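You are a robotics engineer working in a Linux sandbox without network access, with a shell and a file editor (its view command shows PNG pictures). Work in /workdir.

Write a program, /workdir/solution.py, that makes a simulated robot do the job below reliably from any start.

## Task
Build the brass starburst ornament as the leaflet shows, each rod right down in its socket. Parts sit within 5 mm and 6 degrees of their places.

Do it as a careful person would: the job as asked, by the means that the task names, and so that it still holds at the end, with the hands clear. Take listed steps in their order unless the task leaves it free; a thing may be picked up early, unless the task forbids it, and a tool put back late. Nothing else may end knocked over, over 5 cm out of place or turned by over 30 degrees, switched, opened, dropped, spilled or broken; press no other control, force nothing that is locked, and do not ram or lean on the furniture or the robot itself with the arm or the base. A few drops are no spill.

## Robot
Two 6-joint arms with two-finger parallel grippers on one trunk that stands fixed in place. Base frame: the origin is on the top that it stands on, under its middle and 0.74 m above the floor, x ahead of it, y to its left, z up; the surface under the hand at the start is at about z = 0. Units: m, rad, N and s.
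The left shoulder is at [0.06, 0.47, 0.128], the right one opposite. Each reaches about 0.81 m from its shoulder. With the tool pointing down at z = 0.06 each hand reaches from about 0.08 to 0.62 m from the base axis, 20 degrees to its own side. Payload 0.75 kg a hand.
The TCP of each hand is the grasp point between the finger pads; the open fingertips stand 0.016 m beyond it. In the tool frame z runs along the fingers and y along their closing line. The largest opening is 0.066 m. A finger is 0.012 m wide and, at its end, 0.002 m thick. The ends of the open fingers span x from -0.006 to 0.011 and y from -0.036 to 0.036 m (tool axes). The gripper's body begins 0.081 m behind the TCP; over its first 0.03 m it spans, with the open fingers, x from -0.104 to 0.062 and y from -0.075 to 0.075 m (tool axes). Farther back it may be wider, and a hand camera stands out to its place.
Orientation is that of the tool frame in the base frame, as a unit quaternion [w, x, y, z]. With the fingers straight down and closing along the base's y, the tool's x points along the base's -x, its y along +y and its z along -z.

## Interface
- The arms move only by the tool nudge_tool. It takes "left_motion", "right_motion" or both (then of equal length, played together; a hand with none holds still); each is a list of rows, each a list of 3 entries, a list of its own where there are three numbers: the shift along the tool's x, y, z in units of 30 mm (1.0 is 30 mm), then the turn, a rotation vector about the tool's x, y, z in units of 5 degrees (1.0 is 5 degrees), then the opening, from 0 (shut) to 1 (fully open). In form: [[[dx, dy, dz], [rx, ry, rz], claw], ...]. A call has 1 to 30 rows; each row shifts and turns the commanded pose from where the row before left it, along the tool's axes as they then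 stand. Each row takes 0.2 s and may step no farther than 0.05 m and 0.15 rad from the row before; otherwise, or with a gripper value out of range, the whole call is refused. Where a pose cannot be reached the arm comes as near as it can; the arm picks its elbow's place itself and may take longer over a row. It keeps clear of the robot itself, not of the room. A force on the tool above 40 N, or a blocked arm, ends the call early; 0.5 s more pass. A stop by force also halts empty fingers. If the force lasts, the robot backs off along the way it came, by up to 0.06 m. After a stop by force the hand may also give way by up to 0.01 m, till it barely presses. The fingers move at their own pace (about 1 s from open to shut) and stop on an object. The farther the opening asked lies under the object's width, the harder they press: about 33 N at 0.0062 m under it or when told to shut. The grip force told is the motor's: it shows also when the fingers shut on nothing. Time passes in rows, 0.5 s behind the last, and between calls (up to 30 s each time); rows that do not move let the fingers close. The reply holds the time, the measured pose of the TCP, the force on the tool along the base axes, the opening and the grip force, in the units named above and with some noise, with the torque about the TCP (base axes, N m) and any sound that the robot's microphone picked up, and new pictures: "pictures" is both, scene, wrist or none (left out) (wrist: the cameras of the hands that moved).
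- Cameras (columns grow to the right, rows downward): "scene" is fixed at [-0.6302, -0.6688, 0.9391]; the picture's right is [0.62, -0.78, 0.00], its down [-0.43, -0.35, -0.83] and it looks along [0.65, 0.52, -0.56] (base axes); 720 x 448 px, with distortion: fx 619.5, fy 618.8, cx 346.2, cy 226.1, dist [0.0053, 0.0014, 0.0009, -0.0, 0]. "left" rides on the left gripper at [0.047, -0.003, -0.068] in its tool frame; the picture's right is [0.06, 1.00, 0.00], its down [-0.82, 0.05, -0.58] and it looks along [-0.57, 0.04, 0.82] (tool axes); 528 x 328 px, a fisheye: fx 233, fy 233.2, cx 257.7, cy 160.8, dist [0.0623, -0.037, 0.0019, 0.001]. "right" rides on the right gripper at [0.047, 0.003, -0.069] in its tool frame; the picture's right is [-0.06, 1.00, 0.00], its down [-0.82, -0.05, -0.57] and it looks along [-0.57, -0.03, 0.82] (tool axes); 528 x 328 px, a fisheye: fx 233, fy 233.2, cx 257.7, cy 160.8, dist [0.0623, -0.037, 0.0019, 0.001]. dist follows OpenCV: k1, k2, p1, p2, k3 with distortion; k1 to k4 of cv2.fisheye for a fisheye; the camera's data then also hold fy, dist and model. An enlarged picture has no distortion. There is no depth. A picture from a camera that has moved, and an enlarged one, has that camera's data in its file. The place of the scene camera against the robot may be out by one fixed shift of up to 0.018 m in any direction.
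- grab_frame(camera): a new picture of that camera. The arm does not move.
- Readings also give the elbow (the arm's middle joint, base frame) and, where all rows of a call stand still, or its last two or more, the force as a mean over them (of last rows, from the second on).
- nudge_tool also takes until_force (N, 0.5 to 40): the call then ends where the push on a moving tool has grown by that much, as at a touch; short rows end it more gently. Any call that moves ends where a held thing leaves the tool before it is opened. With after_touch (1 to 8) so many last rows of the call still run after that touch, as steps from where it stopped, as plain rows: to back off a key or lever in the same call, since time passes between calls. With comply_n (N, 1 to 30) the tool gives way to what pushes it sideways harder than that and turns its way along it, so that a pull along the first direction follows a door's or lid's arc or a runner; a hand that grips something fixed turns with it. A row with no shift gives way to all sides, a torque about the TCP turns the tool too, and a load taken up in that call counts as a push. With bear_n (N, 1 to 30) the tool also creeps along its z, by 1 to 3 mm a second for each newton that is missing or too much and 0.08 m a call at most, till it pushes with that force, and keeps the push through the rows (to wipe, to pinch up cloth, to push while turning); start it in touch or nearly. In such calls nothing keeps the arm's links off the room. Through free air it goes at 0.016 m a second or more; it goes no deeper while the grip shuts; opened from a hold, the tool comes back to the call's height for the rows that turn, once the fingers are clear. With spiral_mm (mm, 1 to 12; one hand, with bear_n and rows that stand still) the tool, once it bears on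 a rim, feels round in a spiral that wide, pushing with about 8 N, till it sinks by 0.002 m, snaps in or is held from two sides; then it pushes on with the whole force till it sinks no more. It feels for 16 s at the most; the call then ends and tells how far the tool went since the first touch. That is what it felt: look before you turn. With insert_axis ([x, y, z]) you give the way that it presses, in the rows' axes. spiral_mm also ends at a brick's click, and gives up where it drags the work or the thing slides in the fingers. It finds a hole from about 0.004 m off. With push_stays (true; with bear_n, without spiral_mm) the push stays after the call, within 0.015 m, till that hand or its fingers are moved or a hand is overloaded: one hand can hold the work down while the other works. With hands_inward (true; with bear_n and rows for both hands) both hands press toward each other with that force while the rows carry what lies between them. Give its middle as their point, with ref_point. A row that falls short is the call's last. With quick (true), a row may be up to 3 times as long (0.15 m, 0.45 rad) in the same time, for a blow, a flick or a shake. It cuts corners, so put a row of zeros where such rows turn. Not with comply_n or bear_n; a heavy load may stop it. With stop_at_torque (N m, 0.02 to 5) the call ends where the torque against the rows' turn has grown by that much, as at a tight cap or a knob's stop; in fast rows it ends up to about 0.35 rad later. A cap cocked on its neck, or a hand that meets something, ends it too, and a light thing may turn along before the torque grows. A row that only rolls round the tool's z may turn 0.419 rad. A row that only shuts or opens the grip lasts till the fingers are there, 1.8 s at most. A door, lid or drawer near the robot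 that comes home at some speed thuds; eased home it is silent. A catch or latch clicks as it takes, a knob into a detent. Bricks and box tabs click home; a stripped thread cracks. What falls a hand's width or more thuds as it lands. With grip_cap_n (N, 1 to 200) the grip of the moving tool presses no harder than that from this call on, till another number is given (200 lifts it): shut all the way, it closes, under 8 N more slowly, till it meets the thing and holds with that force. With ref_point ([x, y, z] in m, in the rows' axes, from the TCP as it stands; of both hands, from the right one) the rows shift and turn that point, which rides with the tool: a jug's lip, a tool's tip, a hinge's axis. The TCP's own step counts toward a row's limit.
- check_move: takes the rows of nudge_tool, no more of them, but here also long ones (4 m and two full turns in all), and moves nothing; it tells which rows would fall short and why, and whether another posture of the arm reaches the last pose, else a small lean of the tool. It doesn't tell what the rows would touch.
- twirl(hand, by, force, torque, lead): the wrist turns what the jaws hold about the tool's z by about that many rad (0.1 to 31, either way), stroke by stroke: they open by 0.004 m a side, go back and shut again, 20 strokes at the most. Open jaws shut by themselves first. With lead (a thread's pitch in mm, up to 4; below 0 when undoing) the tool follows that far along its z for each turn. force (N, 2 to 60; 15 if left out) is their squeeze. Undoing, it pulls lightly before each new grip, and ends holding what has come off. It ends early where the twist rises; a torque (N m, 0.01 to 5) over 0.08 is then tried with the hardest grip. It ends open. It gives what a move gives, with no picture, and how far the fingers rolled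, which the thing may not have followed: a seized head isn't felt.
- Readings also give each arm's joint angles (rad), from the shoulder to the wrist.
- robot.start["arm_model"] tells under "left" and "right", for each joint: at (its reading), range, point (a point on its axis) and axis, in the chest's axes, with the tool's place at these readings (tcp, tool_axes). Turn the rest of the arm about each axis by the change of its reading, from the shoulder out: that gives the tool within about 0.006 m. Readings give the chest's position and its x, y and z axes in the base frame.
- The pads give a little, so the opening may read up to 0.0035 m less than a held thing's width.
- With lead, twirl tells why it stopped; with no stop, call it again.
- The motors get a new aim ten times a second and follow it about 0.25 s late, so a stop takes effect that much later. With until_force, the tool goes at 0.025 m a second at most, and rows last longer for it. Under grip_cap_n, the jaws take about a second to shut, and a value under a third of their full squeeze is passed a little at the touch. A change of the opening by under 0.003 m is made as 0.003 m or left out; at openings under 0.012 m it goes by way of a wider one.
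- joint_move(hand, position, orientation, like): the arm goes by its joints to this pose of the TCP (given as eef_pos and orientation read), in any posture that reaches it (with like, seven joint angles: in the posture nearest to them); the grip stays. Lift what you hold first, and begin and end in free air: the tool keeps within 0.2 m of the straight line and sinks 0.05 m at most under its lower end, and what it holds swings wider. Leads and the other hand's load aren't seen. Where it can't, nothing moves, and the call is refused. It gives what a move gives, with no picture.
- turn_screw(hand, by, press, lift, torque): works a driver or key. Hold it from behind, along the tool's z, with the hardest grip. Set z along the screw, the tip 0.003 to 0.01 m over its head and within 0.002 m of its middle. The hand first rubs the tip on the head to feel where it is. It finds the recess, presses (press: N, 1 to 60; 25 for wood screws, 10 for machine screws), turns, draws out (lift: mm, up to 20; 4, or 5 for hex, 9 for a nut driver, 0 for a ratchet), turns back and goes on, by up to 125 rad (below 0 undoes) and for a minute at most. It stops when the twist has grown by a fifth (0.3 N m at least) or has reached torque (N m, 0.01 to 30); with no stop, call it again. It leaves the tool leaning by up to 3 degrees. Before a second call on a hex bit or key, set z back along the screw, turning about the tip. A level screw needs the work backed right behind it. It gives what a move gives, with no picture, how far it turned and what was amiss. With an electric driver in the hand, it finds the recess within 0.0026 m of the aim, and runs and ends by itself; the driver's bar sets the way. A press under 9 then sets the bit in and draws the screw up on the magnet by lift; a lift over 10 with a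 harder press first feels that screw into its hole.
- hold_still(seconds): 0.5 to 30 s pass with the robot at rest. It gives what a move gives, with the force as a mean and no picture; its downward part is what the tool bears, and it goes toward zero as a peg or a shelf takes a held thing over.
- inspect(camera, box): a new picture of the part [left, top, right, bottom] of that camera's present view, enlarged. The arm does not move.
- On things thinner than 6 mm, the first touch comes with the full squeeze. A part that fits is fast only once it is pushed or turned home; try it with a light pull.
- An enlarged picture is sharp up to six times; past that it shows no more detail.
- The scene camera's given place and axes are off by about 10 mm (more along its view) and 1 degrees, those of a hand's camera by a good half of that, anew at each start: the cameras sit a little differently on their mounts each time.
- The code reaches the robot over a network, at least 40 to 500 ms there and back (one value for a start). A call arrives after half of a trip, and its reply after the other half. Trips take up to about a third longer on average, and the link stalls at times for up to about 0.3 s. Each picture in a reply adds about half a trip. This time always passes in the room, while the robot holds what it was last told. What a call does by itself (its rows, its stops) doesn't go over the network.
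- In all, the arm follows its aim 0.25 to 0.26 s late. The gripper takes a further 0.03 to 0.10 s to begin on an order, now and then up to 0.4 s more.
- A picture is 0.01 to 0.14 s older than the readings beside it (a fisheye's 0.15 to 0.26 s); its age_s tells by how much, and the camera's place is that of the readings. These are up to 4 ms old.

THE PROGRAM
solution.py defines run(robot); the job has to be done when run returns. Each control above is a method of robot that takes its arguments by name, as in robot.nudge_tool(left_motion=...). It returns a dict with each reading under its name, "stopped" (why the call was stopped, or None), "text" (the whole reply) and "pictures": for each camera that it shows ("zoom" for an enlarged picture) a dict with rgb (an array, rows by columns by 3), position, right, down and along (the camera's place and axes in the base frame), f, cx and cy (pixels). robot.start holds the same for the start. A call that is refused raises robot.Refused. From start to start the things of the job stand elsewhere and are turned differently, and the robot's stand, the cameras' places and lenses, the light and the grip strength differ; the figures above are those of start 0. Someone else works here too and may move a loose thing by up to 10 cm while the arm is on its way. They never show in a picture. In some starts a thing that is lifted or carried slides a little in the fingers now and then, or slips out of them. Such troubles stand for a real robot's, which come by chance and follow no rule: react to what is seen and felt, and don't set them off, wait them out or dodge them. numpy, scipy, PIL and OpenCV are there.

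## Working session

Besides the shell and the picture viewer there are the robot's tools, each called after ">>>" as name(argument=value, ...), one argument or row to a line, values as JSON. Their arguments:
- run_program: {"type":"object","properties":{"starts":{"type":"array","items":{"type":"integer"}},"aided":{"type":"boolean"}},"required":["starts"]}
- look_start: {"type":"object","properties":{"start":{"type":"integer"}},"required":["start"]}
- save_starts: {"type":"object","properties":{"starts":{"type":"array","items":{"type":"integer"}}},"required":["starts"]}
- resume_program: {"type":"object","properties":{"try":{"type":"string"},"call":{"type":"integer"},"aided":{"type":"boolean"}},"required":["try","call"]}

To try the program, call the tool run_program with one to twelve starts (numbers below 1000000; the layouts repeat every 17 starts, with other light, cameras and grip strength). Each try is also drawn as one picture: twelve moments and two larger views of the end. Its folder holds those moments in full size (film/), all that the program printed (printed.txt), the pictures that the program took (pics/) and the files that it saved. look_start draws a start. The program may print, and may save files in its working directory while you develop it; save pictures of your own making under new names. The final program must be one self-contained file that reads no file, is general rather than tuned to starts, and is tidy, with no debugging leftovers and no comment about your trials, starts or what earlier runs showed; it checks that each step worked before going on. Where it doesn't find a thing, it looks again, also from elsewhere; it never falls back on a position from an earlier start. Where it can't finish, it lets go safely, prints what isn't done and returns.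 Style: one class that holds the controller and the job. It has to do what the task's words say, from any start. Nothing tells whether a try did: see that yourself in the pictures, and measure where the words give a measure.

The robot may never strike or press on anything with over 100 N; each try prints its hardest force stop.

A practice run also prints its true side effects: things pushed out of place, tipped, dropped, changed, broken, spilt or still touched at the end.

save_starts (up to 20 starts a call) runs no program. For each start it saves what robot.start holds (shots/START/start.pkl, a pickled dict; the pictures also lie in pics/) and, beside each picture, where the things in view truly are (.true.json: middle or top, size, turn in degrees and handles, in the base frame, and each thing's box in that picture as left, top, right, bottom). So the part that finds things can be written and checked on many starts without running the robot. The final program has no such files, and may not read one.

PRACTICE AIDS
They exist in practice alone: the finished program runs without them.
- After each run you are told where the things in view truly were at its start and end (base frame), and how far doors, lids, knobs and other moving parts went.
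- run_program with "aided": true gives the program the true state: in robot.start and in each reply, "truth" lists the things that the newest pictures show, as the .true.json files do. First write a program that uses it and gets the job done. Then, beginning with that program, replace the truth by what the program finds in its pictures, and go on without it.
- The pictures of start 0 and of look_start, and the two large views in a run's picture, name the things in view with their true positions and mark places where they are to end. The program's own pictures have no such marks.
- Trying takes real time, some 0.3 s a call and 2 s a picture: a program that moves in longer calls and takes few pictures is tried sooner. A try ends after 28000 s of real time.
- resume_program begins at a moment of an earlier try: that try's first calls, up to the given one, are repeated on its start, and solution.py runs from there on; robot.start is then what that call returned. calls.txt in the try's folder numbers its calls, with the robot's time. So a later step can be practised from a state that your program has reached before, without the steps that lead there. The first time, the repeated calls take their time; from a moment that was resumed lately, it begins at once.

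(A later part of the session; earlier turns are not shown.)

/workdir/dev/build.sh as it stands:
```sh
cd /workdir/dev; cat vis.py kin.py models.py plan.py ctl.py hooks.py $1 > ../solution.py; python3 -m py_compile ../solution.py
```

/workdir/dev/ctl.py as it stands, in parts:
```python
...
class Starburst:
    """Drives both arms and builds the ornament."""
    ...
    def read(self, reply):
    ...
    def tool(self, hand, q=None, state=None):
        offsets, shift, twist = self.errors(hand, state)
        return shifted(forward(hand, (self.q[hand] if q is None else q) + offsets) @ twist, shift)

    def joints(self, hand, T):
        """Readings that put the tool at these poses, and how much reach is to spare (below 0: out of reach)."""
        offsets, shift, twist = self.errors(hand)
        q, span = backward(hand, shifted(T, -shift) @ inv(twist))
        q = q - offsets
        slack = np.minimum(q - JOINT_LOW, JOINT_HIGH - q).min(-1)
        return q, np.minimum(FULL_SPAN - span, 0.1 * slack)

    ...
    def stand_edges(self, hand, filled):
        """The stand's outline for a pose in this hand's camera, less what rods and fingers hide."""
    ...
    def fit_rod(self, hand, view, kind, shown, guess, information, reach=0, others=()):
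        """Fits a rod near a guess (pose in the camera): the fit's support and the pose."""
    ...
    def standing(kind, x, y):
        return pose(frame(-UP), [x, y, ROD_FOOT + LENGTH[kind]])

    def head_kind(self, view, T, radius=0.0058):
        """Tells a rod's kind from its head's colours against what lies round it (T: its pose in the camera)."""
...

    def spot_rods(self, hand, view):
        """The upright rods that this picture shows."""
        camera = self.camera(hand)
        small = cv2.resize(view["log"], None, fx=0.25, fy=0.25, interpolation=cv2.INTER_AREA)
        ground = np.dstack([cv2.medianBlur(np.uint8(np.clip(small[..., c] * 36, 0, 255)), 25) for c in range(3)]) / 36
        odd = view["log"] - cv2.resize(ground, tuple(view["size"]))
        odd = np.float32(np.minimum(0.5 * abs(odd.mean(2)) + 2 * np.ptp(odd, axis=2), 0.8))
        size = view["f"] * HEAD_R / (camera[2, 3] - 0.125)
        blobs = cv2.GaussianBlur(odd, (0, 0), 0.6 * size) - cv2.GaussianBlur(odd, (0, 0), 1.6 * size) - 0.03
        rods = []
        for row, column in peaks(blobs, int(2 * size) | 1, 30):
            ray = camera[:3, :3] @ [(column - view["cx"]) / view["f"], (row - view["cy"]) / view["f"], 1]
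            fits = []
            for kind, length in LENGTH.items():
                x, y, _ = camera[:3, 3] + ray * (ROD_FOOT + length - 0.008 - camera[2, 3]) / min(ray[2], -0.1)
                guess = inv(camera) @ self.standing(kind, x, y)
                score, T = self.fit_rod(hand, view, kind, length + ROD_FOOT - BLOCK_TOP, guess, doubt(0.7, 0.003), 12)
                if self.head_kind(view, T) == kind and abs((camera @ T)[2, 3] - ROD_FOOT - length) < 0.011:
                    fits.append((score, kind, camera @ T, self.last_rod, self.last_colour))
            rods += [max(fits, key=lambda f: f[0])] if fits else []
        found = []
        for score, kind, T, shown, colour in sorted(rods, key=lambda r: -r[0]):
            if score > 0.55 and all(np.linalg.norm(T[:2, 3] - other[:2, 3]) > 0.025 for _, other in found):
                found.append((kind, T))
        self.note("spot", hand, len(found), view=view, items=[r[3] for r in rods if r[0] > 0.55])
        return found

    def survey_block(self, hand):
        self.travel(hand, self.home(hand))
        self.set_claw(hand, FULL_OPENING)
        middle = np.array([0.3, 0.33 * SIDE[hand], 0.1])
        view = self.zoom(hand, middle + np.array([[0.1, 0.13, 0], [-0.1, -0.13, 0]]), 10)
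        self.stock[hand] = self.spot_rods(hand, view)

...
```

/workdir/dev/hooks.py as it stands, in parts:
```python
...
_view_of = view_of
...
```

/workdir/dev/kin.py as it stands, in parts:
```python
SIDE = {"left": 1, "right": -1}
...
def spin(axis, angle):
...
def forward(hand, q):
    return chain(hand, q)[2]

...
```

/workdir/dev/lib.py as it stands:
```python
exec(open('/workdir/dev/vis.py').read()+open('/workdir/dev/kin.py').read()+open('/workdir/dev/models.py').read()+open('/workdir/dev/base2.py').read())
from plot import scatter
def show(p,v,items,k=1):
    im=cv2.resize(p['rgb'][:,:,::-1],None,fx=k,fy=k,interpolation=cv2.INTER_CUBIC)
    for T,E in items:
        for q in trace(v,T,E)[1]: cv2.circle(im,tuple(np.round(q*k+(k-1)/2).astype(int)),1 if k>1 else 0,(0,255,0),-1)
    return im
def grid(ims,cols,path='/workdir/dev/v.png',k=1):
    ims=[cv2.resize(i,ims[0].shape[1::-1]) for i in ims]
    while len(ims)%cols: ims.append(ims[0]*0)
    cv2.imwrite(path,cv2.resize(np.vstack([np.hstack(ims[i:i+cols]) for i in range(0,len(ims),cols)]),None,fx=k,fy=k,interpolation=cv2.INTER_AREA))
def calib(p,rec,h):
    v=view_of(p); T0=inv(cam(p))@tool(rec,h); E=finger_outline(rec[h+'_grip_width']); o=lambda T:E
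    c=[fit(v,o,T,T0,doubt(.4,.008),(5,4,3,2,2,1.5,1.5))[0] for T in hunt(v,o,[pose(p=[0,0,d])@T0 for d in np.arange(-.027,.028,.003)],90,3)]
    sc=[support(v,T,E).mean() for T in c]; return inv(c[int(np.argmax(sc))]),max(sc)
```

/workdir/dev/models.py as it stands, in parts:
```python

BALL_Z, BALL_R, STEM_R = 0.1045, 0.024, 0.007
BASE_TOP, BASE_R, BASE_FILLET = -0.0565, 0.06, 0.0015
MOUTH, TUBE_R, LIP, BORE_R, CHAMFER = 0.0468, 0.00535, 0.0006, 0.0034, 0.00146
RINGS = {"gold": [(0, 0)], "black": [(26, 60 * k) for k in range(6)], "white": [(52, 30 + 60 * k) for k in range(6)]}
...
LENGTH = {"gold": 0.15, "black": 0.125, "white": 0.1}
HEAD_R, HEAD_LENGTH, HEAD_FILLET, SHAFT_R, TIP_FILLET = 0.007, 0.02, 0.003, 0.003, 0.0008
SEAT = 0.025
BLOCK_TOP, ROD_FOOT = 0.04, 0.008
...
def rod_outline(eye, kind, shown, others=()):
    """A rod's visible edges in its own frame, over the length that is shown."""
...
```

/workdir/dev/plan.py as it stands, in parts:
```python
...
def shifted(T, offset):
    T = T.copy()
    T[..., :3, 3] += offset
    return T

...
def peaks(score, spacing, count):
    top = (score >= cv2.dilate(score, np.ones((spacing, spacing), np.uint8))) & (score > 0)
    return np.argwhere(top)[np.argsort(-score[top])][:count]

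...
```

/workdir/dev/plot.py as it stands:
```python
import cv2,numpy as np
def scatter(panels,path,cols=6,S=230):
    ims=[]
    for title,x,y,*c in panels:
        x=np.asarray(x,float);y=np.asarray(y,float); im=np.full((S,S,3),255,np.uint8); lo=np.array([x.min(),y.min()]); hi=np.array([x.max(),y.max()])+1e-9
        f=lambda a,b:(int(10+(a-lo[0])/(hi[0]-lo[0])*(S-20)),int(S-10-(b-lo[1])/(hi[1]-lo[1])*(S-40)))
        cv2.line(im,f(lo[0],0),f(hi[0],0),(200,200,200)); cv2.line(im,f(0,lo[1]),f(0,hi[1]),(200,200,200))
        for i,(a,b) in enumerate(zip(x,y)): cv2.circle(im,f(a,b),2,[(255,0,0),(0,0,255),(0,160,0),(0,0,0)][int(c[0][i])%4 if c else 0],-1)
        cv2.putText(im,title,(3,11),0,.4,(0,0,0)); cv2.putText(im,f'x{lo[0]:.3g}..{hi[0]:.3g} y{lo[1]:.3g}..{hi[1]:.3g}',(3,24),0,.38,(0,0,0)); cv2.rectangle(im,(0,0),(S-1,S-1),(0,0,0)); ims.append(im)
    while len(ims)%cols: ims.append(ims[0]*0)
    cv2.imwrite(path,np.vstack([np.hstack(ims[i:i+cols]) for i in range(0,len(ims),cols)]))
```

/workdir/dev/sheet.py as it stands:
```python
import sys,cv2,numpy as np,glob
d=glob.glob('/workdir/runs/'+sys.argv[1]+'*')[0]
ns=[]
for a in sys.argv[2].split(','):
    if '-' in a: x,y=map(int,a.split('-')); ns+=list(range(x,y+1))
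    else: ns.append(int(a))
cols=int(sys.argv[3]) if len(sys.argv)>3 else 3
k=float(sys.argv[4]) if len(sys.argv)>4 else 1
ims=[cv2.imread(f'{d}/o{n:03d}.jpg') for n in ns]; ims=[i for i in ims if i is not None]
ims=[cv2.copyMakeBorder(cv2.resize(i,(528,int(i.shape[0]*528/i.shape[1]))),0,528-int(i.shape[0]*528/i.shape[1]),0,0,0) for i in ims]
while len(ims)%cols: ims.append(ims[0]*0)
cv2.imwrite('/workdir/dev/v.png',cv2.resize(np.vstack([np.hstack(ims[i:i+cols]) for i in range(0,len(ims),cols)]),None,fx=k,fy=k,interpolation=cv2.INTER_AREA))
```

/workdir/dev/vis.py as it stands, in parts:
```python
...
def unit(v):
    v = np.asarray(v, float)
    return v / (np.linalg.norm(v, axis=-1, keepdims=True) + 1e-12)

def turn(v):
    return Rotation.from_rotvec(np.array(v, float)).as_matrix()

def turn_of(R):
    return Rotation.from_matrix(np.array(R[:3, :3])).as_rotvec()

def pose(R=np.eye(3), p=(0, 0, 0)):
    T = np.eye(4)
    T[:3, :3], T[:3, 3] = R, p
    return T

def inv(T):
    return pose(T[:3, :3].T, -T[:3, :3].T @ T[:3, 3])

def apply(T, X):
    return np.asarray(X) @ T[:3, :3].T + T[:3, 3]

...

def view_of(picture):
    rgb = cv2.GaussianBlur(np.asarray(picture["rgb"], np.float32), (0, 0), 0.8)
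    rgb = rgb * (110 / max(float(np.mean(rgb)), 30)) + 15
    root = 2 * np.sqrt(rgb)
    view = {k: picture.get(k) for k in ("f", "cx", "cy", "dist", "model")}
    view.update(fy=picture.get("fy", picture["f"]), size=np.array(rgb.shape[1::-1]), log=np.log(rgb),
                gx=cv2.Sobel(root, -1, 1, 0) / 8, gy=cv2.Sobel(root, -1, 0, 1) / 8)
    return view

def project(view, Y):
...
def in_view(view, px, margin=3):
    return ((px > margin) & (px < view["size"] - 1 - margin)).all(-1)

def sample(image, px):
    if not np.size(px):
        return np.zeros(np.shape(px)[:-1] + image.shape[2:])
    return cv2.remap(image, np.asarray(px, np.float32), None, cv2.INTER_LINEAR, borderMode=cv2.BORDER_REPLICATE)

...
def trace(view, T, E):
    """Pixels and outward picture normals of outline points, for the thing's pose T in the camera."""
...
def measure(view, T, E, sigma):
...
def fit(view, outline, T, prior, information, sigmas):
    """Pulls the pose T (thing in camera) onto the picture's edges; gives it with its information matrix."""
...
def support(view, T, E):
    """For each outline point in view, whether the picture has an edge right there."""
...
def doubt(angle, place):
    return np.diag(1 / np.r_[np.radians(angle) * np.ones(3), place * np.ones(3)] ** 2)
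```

View /workdir/dev/v.png

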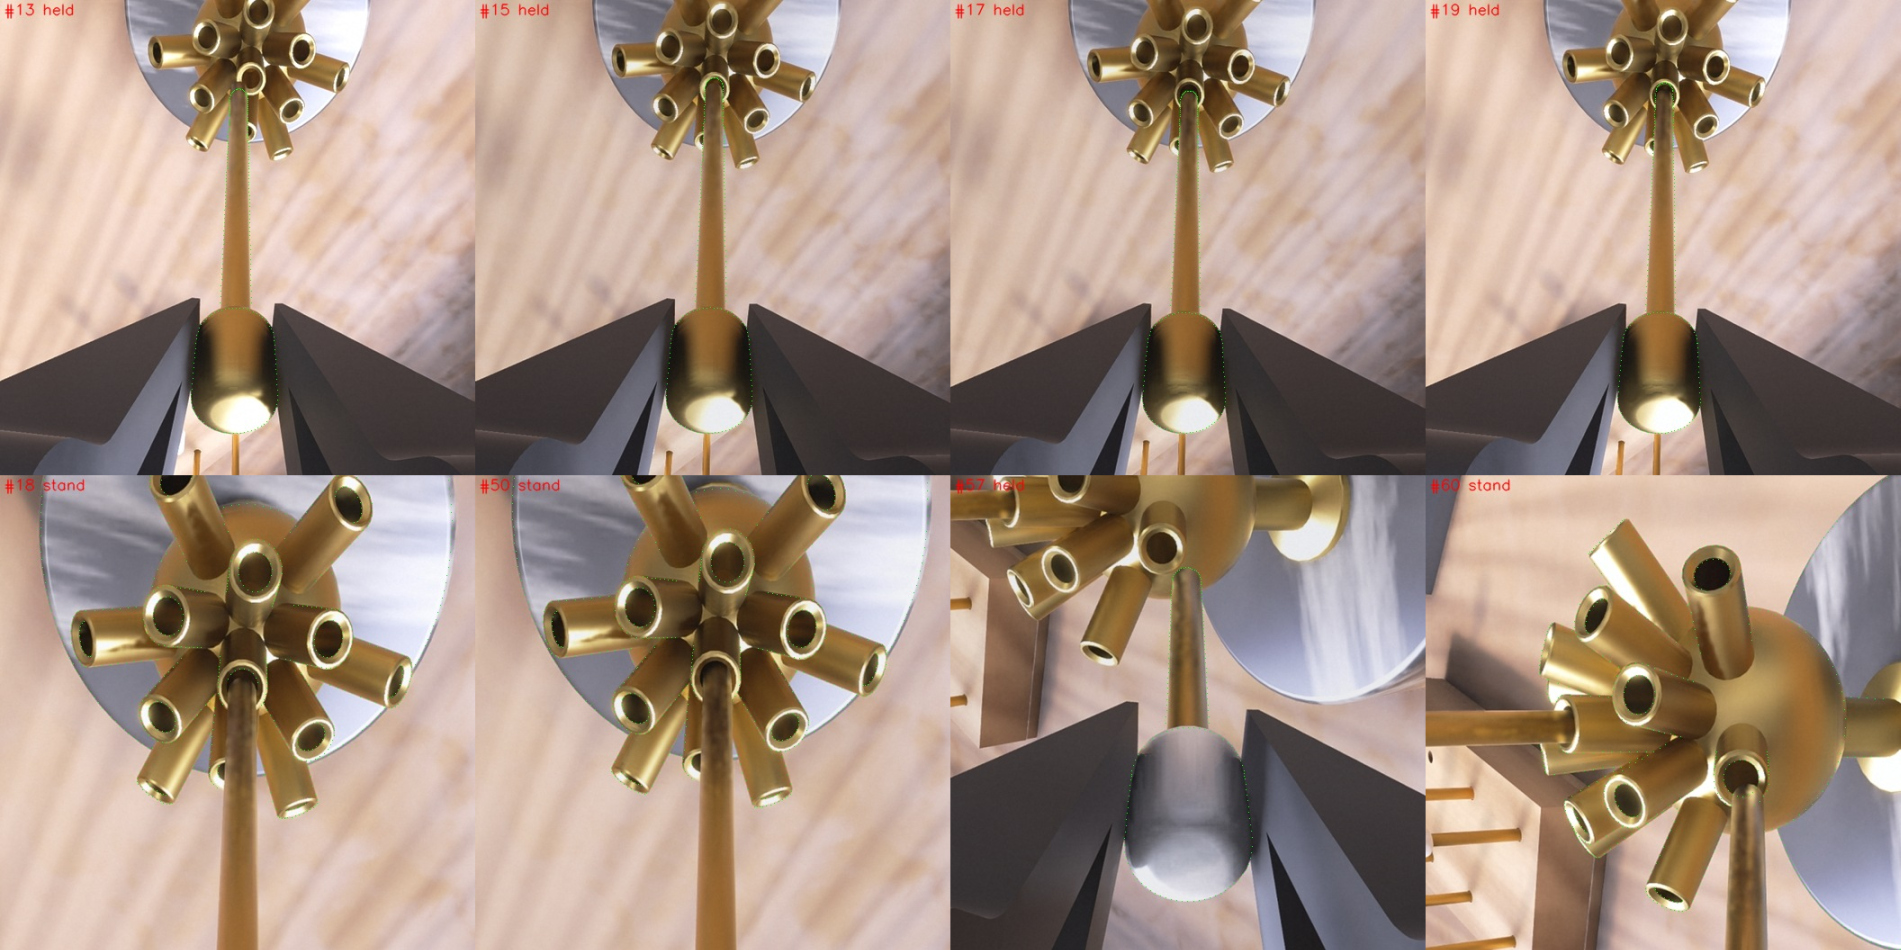

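```bash
cd /workdir/dev; cat > ld.py <<'E'
import pickle,json,glob,itertools,time,sys
exec(''.join(open('/workdir/dev/'+f).read() for f in('vis.py','kin.py','models.py','plan.py','ctl.py')))
np.set_printoptions(precision=2,suppress=True,linewidth=220)
class R_: pass
def load(run):
    d=glob.glob('/workdir/runs/'+run+'*')[0]; L=pickle.load(open(d+'/log.pkl','rb')); n=int(d.split('start')[1])%17
    r=R_(); r.start=pickle.load(open(f'/workdir/shots/{n}/start.pkl','rb')); s=Starburst(r)
    return s,{e['n']:e for e in L}
def restore(s,e):
    s.__dict__.update(pickle.loads(pickle.dumps({k:v for k,v in e.items() if k not in('n','words','pic','items')})))
    p=dict(e['pic']); p['rgb']=cv2.imdecode(p['rgb'],1); v=view_of(p); v['pic']=p; return v
def show(v,items,k=1):
    im=cv2.resize(v['pic']['rgb'][:,:,::-1],None,fx=k,fy=k,interpolation=cv2.INTER_CUBIC)
    for T,E in items:
        for q in trace(v,T,E)[1]: cv2.circle(im,tuple(np.round(q*k+(k-1)/2).astype(int)),1 if k>1 else 0,(0,255,0),-1)
    return im
def grid(ims,cols,path='/workdir/dev/v.png',k=1):
    ims=[cv2.resize(i,ims[0].shape[1::-1]) for i in ims]
    while len(ims)%cols: ims.append(ims[0]*0)
    cv2.imwrite(path,cv2.resize(np.vstack([np.hstack(ims[i:i+cols]) for i in range(0,len(ims),cols)]),None,fx=k,fy=k,interpolation=cv2.INTER_AREA))
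E
cat > t.py <<'E'
exec(open('ld.py').read())
s,L=load('009')
for n in (2,3,4,5,12,18,50,56,58):
    e=L[n]; v=restore(s,e); T0=e['items'][0]; o=s.stand_edges('left',s.filled); f=v['f']; r=[]
    for k in (.94,.96,.98,1,1.02,1.04,1.06):
        v['f']=v['fy']=f*k; T=T0.copy(); T[2,3]*=k
        T,H=fit(v,o,T,T,doubt(3,.01),(3,2,2,1.5,1.5,1.5)); E=o(T)
        Y,px,nn,sh,w=measure(v,T,E,1.5); r.append((support(v,T,E).mean(),np.sqrt((w*sh**2).sum()/w.sum())))
    print(n,round(f),T0[:3,3],np.array(r)[:,0],np.array(r)[:,1])
print({k:v for k,v in L[18]['pic'].items() if k!='rgb'})
E
python3 t.py; grep -h -A1 -e 'rod' ../shots/9/pics/000_left.true.json | head -5; python3 -c "
import json
for t in json.load(open('/workdir/shots/9/pics/000_left.true.json'))['things'][:4]: print(t)"
```

```text
2 754 [-0.   -0.11  0.24] [0.67 0.71 0.75 0.76 0.77 0.78 0.8 ] [0.55 0.52 0.49 0.47 0.47 0.49 0.53]
3 1022 [-0.   -0.11  0.24] [0.67 0.72 0.76 0.77 0.77 0.76 0.72] [0.64 0.56 0.51 0.48 0.48 0.51 0.57]
4 1096 [-0.   -0.1   0.24] [0.69 0.72 0.74 0.75 0.74 0.73 0.7 ] [0.65 0.59 0.54 0.51 0.5  0.57 0.6 ]
5 1037 [ 0.   -0.11  0.24] [0.69 0.71 0.76 0.77 0.77 0.76 0.74] [0.59 0.57 0.53 0.49 0.49 0.5  0.54]
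12 1022 [ 0.01 -0.15  0.24] [0.56 0.66 0.73 0.76 0.74 0.72 0.67] [0.79 0.63 0.52 0.48 0.49 0.57 0.69]
18 991 [ 0.   -0.15  0.22] [0.58 0.66 0.75 0.77 0.76 0.72 0.67] [0.79 0.63 0.51 0.45 0.48 0.57 0.64]
50 979 [ 0.   -0.15  0.22] [0.62 0.69 0.76 0.78 0.77 0.7  0.66] [0.73 0.6  0.51 0.47 0.48 0.58 0.65]
56 1040 [-0.   -0.09  0.22] [0.68 0.73 0.75 0.77 0.74 0.7  0.65] [0.64 0.54 0.51 0.51 0.54 0.61 0.7 ]
58 1053 [ 0.   -0.09  0.22] [0.7  0.74 0.77 0.77 0.74 0.71 0.64] [0.6  0.53 0.49 0.5  0.54 0.6  0.67]
{'position': array([0.18, 0.07, 0.36]), 'right': array([ 0.91,  0.4 , -0.05]), 'down': array([ 0.31, -0.61,  0.73]), 'along': array([ 0.26, -0.68, -0.68]), 'f': 990.9, 'cx': 249.1, 'cy': 807.9, 'age_s': 0.245}
{"time_s": 0.0, "things": [{"name": "starburst stand", "centre": [0.199, 0.012, 0.076], "size": [0.12, 0.12, 0.151], "yaw": 110.0, "tilt": 0, "foot_top_z": [0.0, 0.151], "box": [9, -108, 212, 51]}, {"name": "long gold-tipped rod", "centre": [0.349, 0.365, 0.083], "size": [0.014, 0.014, 0.15], "yaw": -88.0, "tilt": 0, "foot_top_z": [0.008, 0.158], "box": [402, 97, 461, 152]}, {"name": "black-tipped rod", "centre": [0.286, 0.418, 0.071], "size": [0.014, 0.014, 0.125], "yaw": -88.0, "tilt": 0, "foot_top_z": [0.008, 0.133], "box": [443, 66, 493, 102]}, {"name": "black-tipped rod", "centre": [0.291, 0.306, 0.071], "size": [0.014, 0.014, 0.125], "yaw": -88.0, "tilt": 0, "foot_top_z": [0.008, 0.133], "box": [379, 48, 434, 84]}, {"name": "black-tipped rod", "centre": [0.353, 0.253, 0.071], "size": [0.014, 0.014, 0.125], "yaw": -88.0, "tilt": 0, "foot_top_z": [0.008, 0.133], "box": [329, 88, 368, 133]}, {"name": "black-tipped rod", "centre": [0.258, -0.297, 0.071], "size": [0.014, 0.014, 0.125], "yaw": -103.0, "tilt": 0, "foot_top_z": [0.008, 0.133]}, {"name": "black-tipped rod",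 "centre": [0.329, -0.256, 0.071], "size": [0.014, 0.014, 0.125], "yaw": -103.0, "tilt": 0, "foot_top_z": [0.008, 0.133], "box": [-7, 74, 11, 89]}, {"name": "black-tipped rod", "centre": [0.304, -0.365, 0.071], "size": [0.014, 0.014, 0.125], "yaw": -103.0, "tilt": 0, "foot_top_z": [0.008, 0.133]}, {"name": "short white-tipped rod", "centre": [0.289, 0.362, 0.058], "size": [0.014, 0.014, 0.1], "yaw": -88.0, "tilt": 0, "foot_top_z": [0.008, 0.108], "box": [413, 57, 454, 84]}, {"name": "short white-tipped rod", "centre": [0.346, 0.421, 0.058], "size": [0.014, 0.014, 0.1], "yaw": -88.0, "tilt": 0, "foot_top_z": [0.008, 0.108], "box": [429, 103, 462, 132]}, {"name": "short white-tipped rod", "centre": [0.351, 0.309, 0.058], "size": [0.014, 0.014, 0.1], "yaw": -88.0, "tilt": 0, "foot_top_z": [0.008, 0.108], "box": [368, 92, 401, 124]}, {"name": "short white-tipped rod", "centre": [0.27, -0.243, 0.058], "size": [0.014, 0.014, 0.1], "yaw": -103.0, "tilt": 0, "foot_top_z": [0.008, 0.108], "box": [3, 39, 9, 47]}, {"name": "short white-tipped rod", "centre": [0.234, -0.407, 0.058], "size": [0.014, 0.014, 0.1], "yaw": -103.0, "tilt": 0, "foot_top_z": [0.008, 0.108]}, {"name": "short white-tipped rod", "centre": [0.317, -0.31, 0.058], "size": [0.014, 0.014, 0.1], "yaw": -103.0, "tilt": 0, "foot_top_z": [0.008, 0.108]}, {"name": "oak rod block", "centre": [0.32, 0.336, 0.02], "size": [0.21, 0.104, 0.04], "yaw": -88.0, "tilt": 0, "foot_top_z": [0.0, 0.04], "box": [303, 19, 466, 122]}, {"name": "oak rod block", "centre": [0.281, -0.331, 0.02], "size": [0.21, 0.104, 0.04], "yaw": -103.0, "tilt": 0, "foot_top_z": [0.0, 0.04], "box": [-9, -1, 55, 100]}]}
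{'name': 'starburst stand', 'centre': [0.199, 0.012, 0.076], 'size': [0.12, 0.12, 0.151], 'yaw': 110.0, 'tilt': 0, 'foot_top_z': [0.0, 0.151], 'box': [9, -108, 212, 51]}
{'name': 'long gold-tipped rod', 'centre': [0.349, 0.365, 0.083], 'size': [0.014, 0.014, 0.15], 'yaw': -88.0, 'tilt': 0, 'foot_top_z': [0.008, 0.158], 'box': [402, 97, 461, 152]}
{'name': 'black-tipped rod', 'centre': [0.286, 0.418, 0.071], 'size': [0.014, 0.014, 0.125], 'yaw': -88.0, 'tilt': 0, 'foot_top_z': [0.008, 0.133], 'box': [443, 66, 493, 102]}
{'name': 'black-tipped rod', 'centre': [0.291, 0.306, 0.071], 'size': [0.014, 0.014, 0.125], 'yaw': -88.0, 'tilt': 0, 'foot_top_z': [0.008, 0.133], 'box': [379, 48, 434, 84]}
```

```bash
cd /workdir; python3 dev/sheet.py 009 58,60,61,64,65,68,69,72 4 0.9
```

```text
(no output)
```

View /workdir/dev/v.png

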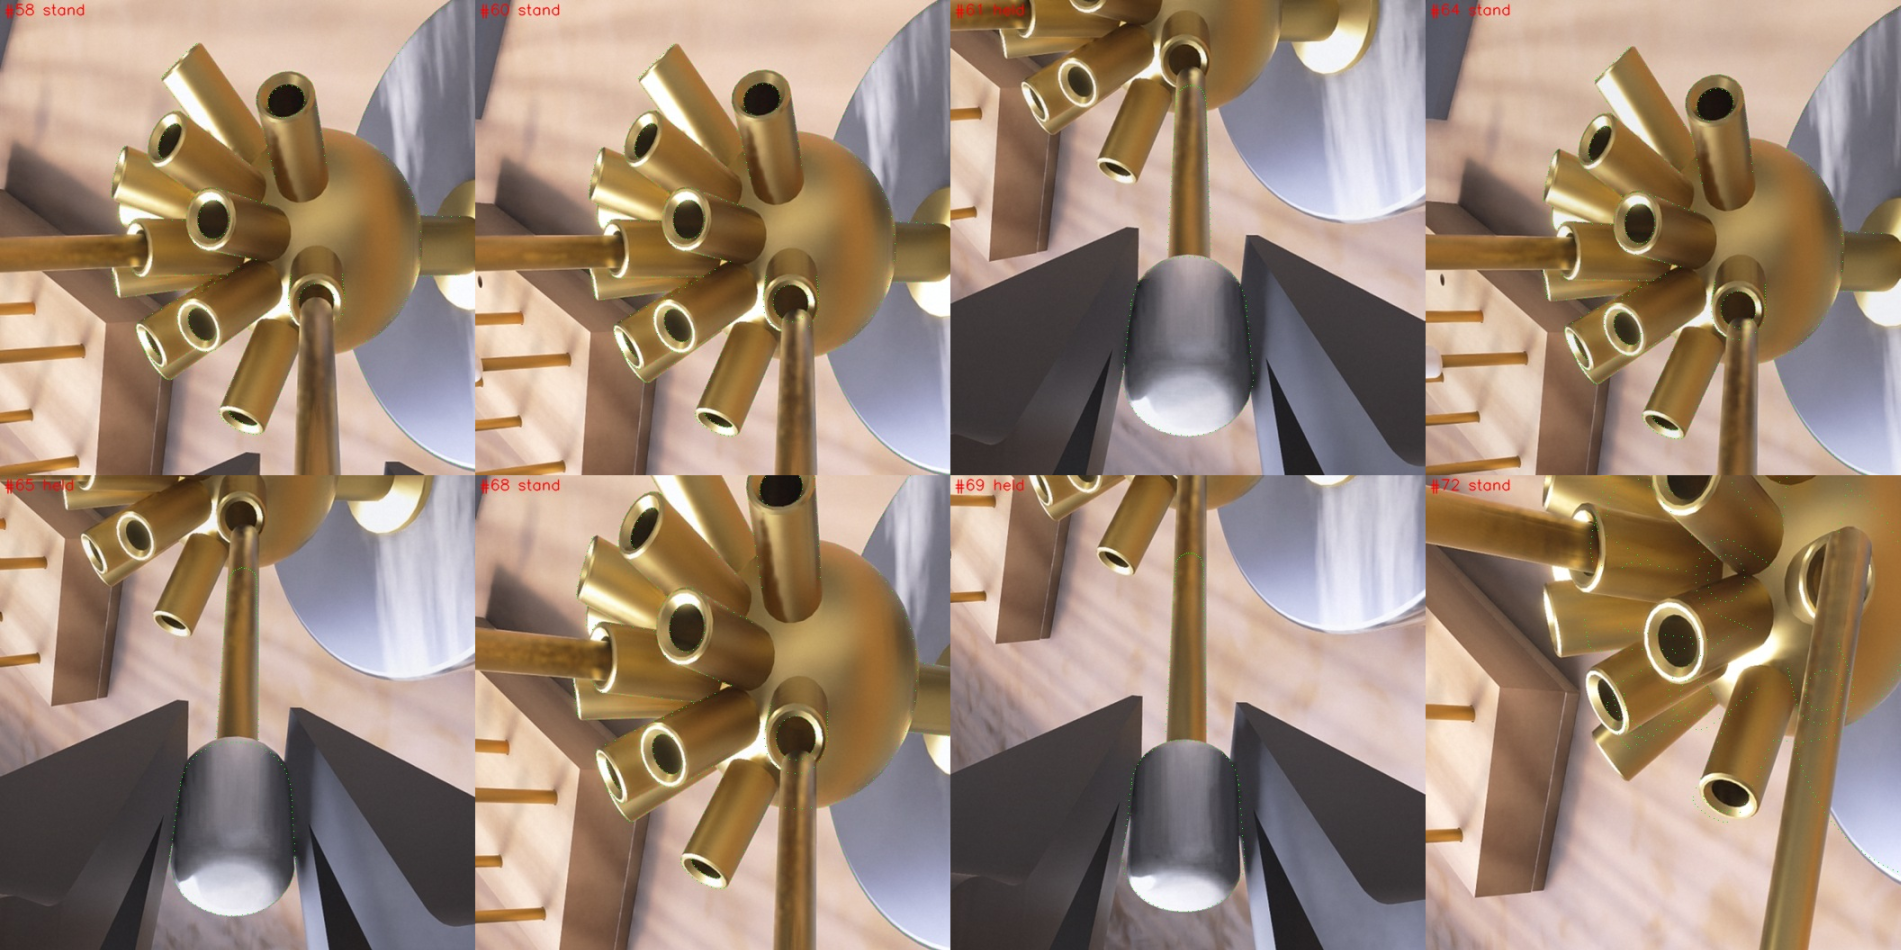

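```bash
cd /workdir/dev; cat err2.py; cat err.py | head -40; cat geo.py | head -60
```

```text
from lib import *
from scipy.optimize import least_squares
out=pickle.load(open('err.pkl','rb')); P=[]
def torque(h,q):
    def U(q):
        e,w,T=chain(h,q); return .8*(e[...,2]+.128)/2+.9*(e[...,2]+w[...,2])/2+.9*(w+.08*T[...,:3,2]-.012*T[...,:3,0])[...,2]
    return np.stack([-(U(q+1e-5*a)-U(q))/1e-5*9.81 for a in np.eye(6)],-1)
for (s,h),R in out.items():
    q=np.array([joints(r[0],h) for r in R]); Tt=np.array([r[2] for r in R]); qt=backward(h,Tt)[0]; qc=np.array([backward(h,r[1])[0] for r in R]); tau=torque(h,q)
    d=np.sign(np.diff(q,axis=0,prepend=q[:1]))
    P+=[(f'{s}{h} j{j} true-read(mrad) vs tau',tau[:,j] if j else (qc-q)[:,0],(qt-q)[:,j]*1000,d[:,j]>0) for j in range(6)]
    Tr=np.array([tool(r[0],h) for r in R]); Tr[:,:3,:3]=forward(h,q)[:,:3,:3]
    for name,use in(('off',[0]),('off+flex',[0,1]),('off+flex+dir',[0,1,2]),('off+flex+sign',[0,1,3]),('all',[0,1,2,3])):
        Fs=np.array([np.ones_like(q),tau,d,np.tanh(tau/.03)])[use]
        def res(x):
            Tm=pose(turn([0,0,x[6]]),x[:3])@forward(h,q+(x[7:].reshape(-1,1,6)*Fs).sum(0))@np.linalg.inv(forward(h,q))@Tr@pose(turn(x[3:6]))
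            return np.r_[np.concatenate([np.r_[(apply(a,[0,0,.1])-apply(b,[0,0,.1]))*1000,np.degrees(turn_of(inv(a)@b))*2] for a,b in zip(Tm,Tt)]),x[:3]*500,x[3:7]*50,x[7:]*10]
        o=least_squares(res,np.zeros(7+6*len(use))); r=o.fun[:6*len(q)].reshape(-1,6); print(s,h,name,r.std(0)*[1,1,1,.5,.5,.5],(o.x[7:].reshape(-1,6)*1000).round().tolist() if name in('all','off+flex') else '')
scatter(P,'v.png')
from lib import *
import time
out={}
for s in(3,9):
    L=pickle.load(open(f'../runs/006_start{s}/log.pkl','rb')); st=[l[1] for l in L if l[0]=='truth'][0]; W=pose(spin(2,np.radians(st['yaw'])),[*st['centre'][:2],BALL_Z])
    for h in SIDE:
        F=[calib(l[3],l[4],h) for l in L if l[0]=='zoom' and l[1]==h and l[2]=='fingers']; print(s,h,[(f[0][:3,3]*1000,round(f[1],2)) for f in F]); M=F[0][0]; R=[];SC=[]; t0=time.time()
        for l in L:
            if l[0]=='zoom' and l[1]==h and l[2]=='hub':
                v=view_of(l[3]); Tt=tool(l[4],h); T0=inv(Tt@M)@W
                def o(T):
                    E=stand_outline(inv(T)[:3,3],(),()); return E[~behind_fingers(M[:3,3],apply(M@T,E[:,:3]),.033)]
                def top(T): E=o(T); return E[(E[:,10]>=0)&(np.linalg.norm(E[:,:3],axis=1)>.04)]
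                g=[pose(T0[:3,:3]@spin(2,a),T0[:3,3]*k) for k in(.93,1,1.07) for a in(-.08,0,.08)]
                T=hunt(v,top,g,130,1)[0]; T,_=fit(v,top,T,T,doubt(4,.01),(4,3)); T,H=fit(v,o,T,T0,doubt(4,.02),(6,5,4,3,2,2,1.5,1.5,1.5))
                SC.append(support(v,T,o(T)).mean()); R.append((l[4],l[5],W@inv(T)@inv(M),H))
        print(np.array(SC),(time.time()-t0)/len(SC)); out[s,h]=R
pickle.dump(out,open('err.pkl','wb'))
import pickle,numpy as np,cv2
from scipy.optimize import least_squares
from scipy.spatial.transform import Rotation as Rot
np.set_printoptions(precision=4,suppress=True,linewidth=200)
def unit(v): return v/np.linalg.norm(v,axis=-1,keepdims=True)
def rv(v): return Rot.from_rotvec(v).as_matrix()
L=pickle.load(open('runs/004_start4/log.pkl','rb'))
Z=[l[3] for l in L if l[0]=='zoom']
names='Lm t1 t2 Ro lip Rc Rb dc Rs hb rstem L0 L2'.split()
G0=np.array([0.047,np.radians(26),np.radians(52),0.0053,0.0006,0.0047,0.0033,0.0015,0.024,-0.057,0.007,0,0])
def dirs(t1,t2):
    a=np.radians(np.r_[0,60*np.arange(6),30+60*np.arange(6)]); t=np.r_[0,[t1]*6,[t2]*6]
    return np.c_[np.sin(t)*np.cos(a),np.sin(t)*np.sin(a),np.cos(t)]
def perp(a):
    u=unit(np.cross(a,[0.3,0.9,0.1])); return u,np.cross(a,u)
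def circ(c,a,r,n):
    u,v=perp(a); w=np.arange(n)*2*np.pi/n; N=np.outer(np.cos(w),u)+np.outer(np.sin(w),v)
    return c+r*N,np.cross(a,N),N
def sil(c,a,r,s,eye):
    e=eye-c; e=e-a*(e@a); d=np.linalg.norm(e); e=e/d; b=np.cross(a,e); k=min(r/d,1)
    N=np.vstack([np.tile(e*k+sg*b*np.sqrt(1-k*k),(len(s),1)) for sg in(1,-1)])
    return c+np.outer(np.r_[s,s],a)+r*N,np.tile(a,(len(N),1)),N
def samples(G,eye):
    Lm,t1,t2,Ro,lip,Rc,Rb,dc,Rs,hb,rst,L0,L2=G; out=[]
    D=dirs(t1,t2); z=np.array([0,0,1.]); LL=Lm+np.r_[L0,[0]*6,[L2]*6]
    for i,d in enumerate(D):
        out.append((*circ(d*(LL[i]-dc),d,Rb,24),0,i))
        out.append((*circ(d*(LL[i]-lip),d,Ro,32),1,i))
        out.append((*sil(0*d,d,Ro,np.linspace(0.026,0.045,12),eye),2,i))
    dd=np.linalg.norm(eye); e=eye/dd
    out.append((*circ(e*Rs*Rs/dd,e,Rs*np.sqrt(1-(Rs/dd)**2),100),3,-1))
    out.append((*circ(z*hb,z,0.06,200),4,-1))
    out.append((*sil(0*z,z,rst,np.linspace(-0.048,-0.026,8),eye),5,-1))
    X,T,N=[np.vstack([o[k] for o in out]) for k in range(3)]
    K=np.concatenate([[o[3]]*len(o[0]) for o in out]); I=np.concatenate([[o[4]]*len(o[0]) for o in out])
    return X,T,N,K,I
def hits(X,eye,A,U,Ln,R):
    V=eye-X; P=X[:,None]-A[None]
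    pa=np.einsum('nmk,mk->nm',P,U); va=V@U.T
    a=(V*V).sum(1)[:,None]-va**2+1e-15; b=np.einsum('nmk,nk->nm',P,V)-pa*va; c=(P*P).sum(2)-pa**2-R**2
    disc=b*b-a*c; s=np.sqrt(np.maximum(disc,0)); va=np.where(abs(va)<1e-12,1e-12,va)
    s0,s1=-pa/va,(Ln-pa)/va
    return (disc>0)&(np.maximum(np.maximum((-b-s)/a,np.minimum(s0,s1)),0)<np.minimum(np.minimum((-b+s)/a,np.maximum(s0,s1)),1))
def visible(G,eye,X,N,K,I):
    Lm,t1,t2,Ro,lip,Rc,Rb,dc,Rs,hb,rst,L0,L2=G; D=dirs(t1,t2)
    A=np.vstack([0*D,[0,0,hb],[0,0,hb]]); U=np.vstack([D,[0,0,1],[0,0,-1]])
    H=hits(X+N*0.0002,eye,A,U,np.r_[[Lm]*13,-hb,0.05],np.r_[[Ro]*13,rst,0.06])
    own=np.where(I>=0)[0]; H[own,I[own]]=False
    V=unit(eye-X); Y=X+N*0.0002; b=(Y*V).sum(1); vis=~H.any(1)&~((b<0)&((Y*Y).sum(1)-b*b<Rs**2))
    ax=D[np.maximum(I,0)]; ca=(V*ax).sum(1); lat=V-ax*ca[:,None]
    vis&=(K!=0)|((ca>0.2)&(np.linalg.norm(N*Rb+lat*(dc/np.maximum(ca,.01))[:,None],axis=1)<Rc-0.0001))
    vis&=(K!=1)|((N*V).sum(1)*ca<0.03)
    vis&=(K!=4)|((N*V).sum(1)<0.0)
    return vis
def proj(z,R,t,X):
    Y=X@R.T+t; return Y[:,:2]/Y[:,2:]*z['f']+[z['cx'],z['cy']]
def measure(z,R,t,G,sig):
    eye=-R.T@t; X,T,N,K,I=samples(G,eye); vis=visible(G,eye,X,N,K,I)
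    p=proj(z,R,t,X); tt=unit(proj(z,R,t,X+1e-4*T)-p); n=np.c_[tt[:,1],-tt[:,0]]; n*=np.sign(((proj(z,R,t,X+1e-4*N)-p)*n).sum(1))[:,None]
    vis&=(p>5).all(1)&(p<522).all(1)
```

```bash
cd /workdir/dev; cat > err3.py <<'E'
from lib import *
from scipy.optimize import least_squares
out=pickle.load(open('err.pkl','rb'))
for (s,h),R in out.items():
    L=pickle.load(open(f'../runs/006_start{s}/log.pkl','rb')); st=[l[1] for l in L if l[0]=='truth'][0]; W=pose(spin(2,np.radians(st['yaw'])),[*st['centre'][:2],BALL_Z])
    M=[calib(l[3],l[4],h) for l in L if l[0]=='zoom' and l[1]==h and l[2]=='fingers'][0][0]
    q=np.array([joints(r[0],h) for r in R]); C=np.array([inv(r[2]@M)@W for r in R])
    Tr=np.array([tool(r[0],h) for r in R]); Tr[:,:3,:3]=forward(h,q)[:,:3,:3]
    print(s,h,'dist',np.percentile(np.linalg.norm(C[:,:3,3],axis=1),[0,50,100]))
    for name,use in(('none',[0,0,0,0]),('scale',[1,0,0,0]),('mount',[0,1,1,1]),('both',[1,1,1,1])):
        def res(x):
            e=x[13:]*use
            Tm=pose(turn([0,0,x[6]]),x[:3])@forward(h,q+x[7:13])@np.linalg.inv(forward(h,q))@Tr@pose(turn(x[3:6]),e[1:])@M
            S=np.array([a@pose(c[:3,:3],c[:3,3]*(1+e[0])) for a,c in zip(Tm,C)])
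            return np.r_[np.concatenate([np.r_[(a[:3,3]-W[:3,3])*1000,np.degrees(turn_of(inv(a)@W))*2] for a in S]),x[:3]*100,x[3:7]*50,x[7:]*10]
        o=least_squares(res,np.zeros(17)); r=o.fun[:6*len(q)].reshape(-1,6); print('  ',name,r.std(0)*[1,1,1,.5,.5,.5],'base',o.x[:3]*1000,'extra',o.x[13:]*1000)
E
python3 err3.py
```

```text
3 left dist [0.21 0.23 0.26]
   none [0.5  0.57 0.53 0.16 0.13 0.2 ] base [-1.93  2.19  5.46] extra [0. 0. 0. 0.]
   scale [0.25 0.59 0.39 0.18 0.13 0.11] base [-1.11  0.23  1.4 ] extra [-13.27   0.     0.     0.  ]
   mount [0.23 0.22 0.35 0.1  0.11 0.07] base [-2.76 -1.16 -1.21] extra [-0.   -1.4  -0.21 -3.72]
   both [0.21 0.23 0.25 0.11 0.11 0.07] base [-2.67 -1.28 -1.16] extra [-17.44  -2.12  -0.07   0.23]
3 right dist [0.2  0.21 0.24]
   none [0.66 0.69 0.5  0.1  0.25 0.26] base [ 2.51 -1.84  2.97] extra [0. 0. 0. 0.]
   scale [0.27 0.46 0.41 0.1  0.27 0.12] base [ 2.85  0.35 -0.65] extra [-15.67   0.     0.     0.  ]
   mount [0.28 0.23 0.26 0.12 0.2  0.09] base [ 1.98  0.6  -1.55] extra [-0.   -1.08  0.62 -2.98]
   both [0.27 0.21 0.22 0.12 0.2  0.09] base [ 2.01  0.6  -1.5 ] extra [-13.57  -1.59   0.68  -0.1 ]
9 left dist [0.21 0.23 0.26]
   none [0.57 0.41 0.48 0.2  0.2  0.13] base [-4.38 -1.34  6.02] extra [0. 0. 0. 0.]
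   scale [0.25 0.34 0.29 0.18 0.27 0.09] base [-4.02 -3.07  0.97] extra [-12.65   0.     0.     0.  ]
   mount [0.29 0.37 0.34 0.18 0.27 0.08] base [-4.02 -3.11  0.59] extra [ 0.    0.6  -0.11 -3.18]
   both [0.25 0.34 0.29 0.19 0.27 0.09] base [-4.05 -3.08  0.91] extra [-12.73  -0.05  -0.04   0.01]
9 right dist [0.23 0.24 0.26]
   none [0.66 0.71 0.29 0.13 0.2  0.1 ] base [ 8.16 -6.74  3.88] extra [0. 0. 0. 0.]
   scale [0.44 0.68 0.33 0.12 0.22 0.07] base [ 8.22 -6.07  0.89] extra [-8.74  0.    0.    0.  ]
   mount [0.34 0.22 0.25 0.14 0.11 0.09] base [ 5.71 -4.38 -1.68] extra [ 0.   -1.67 -0.14 -3.5 ]
   both [0.34 0.21 0.24 0.13 0.11 0.09] base [ 5.76 -4.41 -1.57] extra [-6.08 -1.97 -0.11 -2.08]
```

```bash
cd /workdir/dev; python3 - <<'E'
s=open('models.py').read()
s=s.replace('''BALL_Z, BALL_R, STEM_R = 0.1045, 0.024, 0.007
BASE_TOP, BASE_R, BASE_FILLET = -0.0565, 0.06, 0.0015
MOUTH, TUBE_R, LIP, BORE_R, CHAMFER = 0.0468, 0.00535, 0.0006, 0.0034, 0.00146''','''BALL_Z, BALL_R, STEM_R = 0.105, 0.0236, 0.0069
BASE_TOP, BASE_R, BASE_FILLET = -0.0555, 0.059, 0.0015
MOUTH, TUBE_R, LIP, BORE_R, CHAMFER = 0.046, 0.00526, 0.0006, 0.00334, 0.00144''').replace("SEAT = 0.025","SEAT = 0.024")
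open('models.py','w').write(s)
s=open('vis.py').read()
s=s.replace('''def view_of(picture):
    rgb = cv2.GaussianBlur(np.asarray(picture["rgb"], np.float32), (0, 0), 0.8)''','''def view_of(picture, blur=0.8):
    rgb = cv2.GaussianBlur(np.asarray(picture["rgb"], np.float32), (0, 0), blur)''')
s+='''
def sweep(view, camera, E, xs, ys):
    """For each shift (x, y) of an outline over the table, how well the picture's edges match it."""
    shifts = np.stack([*np.meshgrid(xs, ys, indexing="ij"), np.zeros((len(xs), len(ys)))], -1) @ camera[:3, :3]
    total = np.zeros(shifts.shape[:2], np.float32)
    for point, tangent in zip(apply(inv(camera), E[:, :3]), E[:, 3:6] @ camera[:3, :3]):
        px = project(view, point + shifts)
        t = np.float32(unit(project(view, point + shifts + 1e-4 * tangent) - px))
        gx, gy = sample(view["gx"], px), sample(view["gy"], px)
        across, along = [np.linalg.norm(g, axis=2) for g in (gx * t[..., 1:] - gy * t[..., :1], gx * t[..., :1] + gy * t[..., 1:])]
        total += (across - along) / (across + along + 0.6) * in_view(view, px)
    return total / len(E)
'''
open('vis.py','w').write(s)
s=open('hooks.py').read()
s=s.replace('''def view_of(picture):
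    v = _view_of(picture)''','''def view_of(picture, *a):
    v = _view_of(picture, *a)''')
open('hooks.py','w').write(s)
s=open('ctl.py').read()
a=s.index('    def spot_rods'); b=s.index('    def survey_block')
s=s[:a]+'''    def spot_rods(self, hand, view, middle):
        """The upright rods that this picture shows round a place: support, kind and pose of each."""
        camera, offsets, fits = self.camera(hand), np.arange(-0.16, 0.16, 0.0015), []
        for kind, length in LENGTH.items():
            T, shown = self.standing(kind, *middle[:2]), length + ROD_FOOT - BLOCK_TOP
            E = rod_outline(apply(inv(T), camera[:3, 3]), kind, shown)[::4]
            score = sweep(view, camera, np.c_[apply(T, E[:, :3]), E[:, 3:6] @ T[:3, :3].T], offsets, offsets)
            for i, j in peaks(score - 0.15, 15, 12):
                guess = inv(camera) @ shifted(T, [offsets[i], offsets[j], 0])
                support, seen = self.fit_rod(hand, view, kind, shown, guess, doubt(0.8, 0.002))
                if support > 0.55 and self.head_kind(view, seen) == kind:
                    fits.append((support, kind, camera @ seen))
                self.dbg.append((support, kind, camera @ seen, score[i, j], self.head_kind(view, seen), self.last_colour, self.last_rod))
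        return fits

'''+s[b:]
open('ctl.py','w').write(s)
E
cat > t.py <<'E'
exec(open('ld.py').read())
ims=[]
for run,n,h in (('008',6,'left'),('008',11,'right')):
    s,L=load(run); v=restore(s,L[n]); s.dbg=[]; t0=time.time()
    s.spot_rods(h,v,np.array([.3,.33*SIDE[h]])); print(time.time()-t0)
    for d in sorted(s.dbg,key=lambda d:-d[0])[:14]: print(round(d[0],2),d[1],d[2][:3,3]*1000,round(d[3],2),d[4],np.array(d[5]))
    ims.append(show(v,[d[6] for d in s.dbg if d[0]>.55]))
grid(ims,2)
E
python3 t.py
```

```text
1.4013187885284424
0.93 gold [352.78 367.37 158.44] 0.48 gold [0.28 0.23]
0.91 white [350.85 422.44 109.43] 0.47 white [0.02 0.85]
0.86 black [357.41 255.58 132.82] 0.51 black [-0.07 -0.62]
0.85 black [291.19 421.21 132.85] 0.31 black [-0.3 -0.6]
0.8 white [293.67 364.76 109.16] 0.37 white [-0.19  0.39]
0.78 white [355.87 311.15 108.8 ] 0.53 white [-0.02  0.9 ]
0.74 black [296.17 309.26 132.42] 0.4 black [-0.25 -0.74]
0.73 black [341.62 414.45 131.75] 0.32 white [0.03 0.81]
0.73 black [288.54 360.96 131.52] 0.26 white [-0.19  0.35]
0.71 black [345.89 311.6  131.56] 0.34 white [-0.02  0.84]
0.68 gold [291.08 309.68 155.15] 0.36 black [-0.2  -0.72]
0.6 gold [290.19 418.71 156.52] 0.22 black [-0.11 -0.49]
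0.6 black [364.37 372.4  133.72] 0.36 gold [0.29 0.2 ]
0.58 white [302.66 308.86 108.16] 0.34 black [-0.27 -0.72]
1.333514928817749
0.97 black [ 326.89 -257.15  133.05] 0.5 black [-0.05 -0.72]
0.91 black [ 299.97 -367.89  132.94] 0.53 black [-0.15 -0.78]
0.88 gold [ 252.49 -299.43  155.75] 0.15 black [-0.19 -0.78]
0.85 white [ 256.21 -295.08  108.98] 0.29 black [-0.21 -0.76]
0.72 gold [ 294.29 -363.68  155.54] 0.42 black [-0.14 -0.78]
0.66 black [ 254.26 -297.47  133.1 ] 0.18 black [-0.2  -0.77]
0.64 white [ 314.77 -312.7   108.74] 0.3 white [-0.04  0.03]
0.61 black [ 307.45 -313.03  132.51] 0.2 white [-0.05  0.02]
0.58 gold [ 328.13 -257.72  157.86] 0.34 white [-0.03  0.02]
0.57 white [ 307.03 -372.63  108.46] 0.39 black [-0.15 -0.69]
0.56 white [ 336.35 -251.27  108.26] 0.34 black [-0.07 -0.68]
0.45 gold [ 216.95 -379.09  157.63] 0.39 black [ 0.05 -0.35]
0.44 white [ 237.79 -295.69  107.69] 0.19 gold [0.23 0.56]
0.4 black [ 215.7  -384.42  132.74] 0.32 white [ 0.05 -0.17]
```

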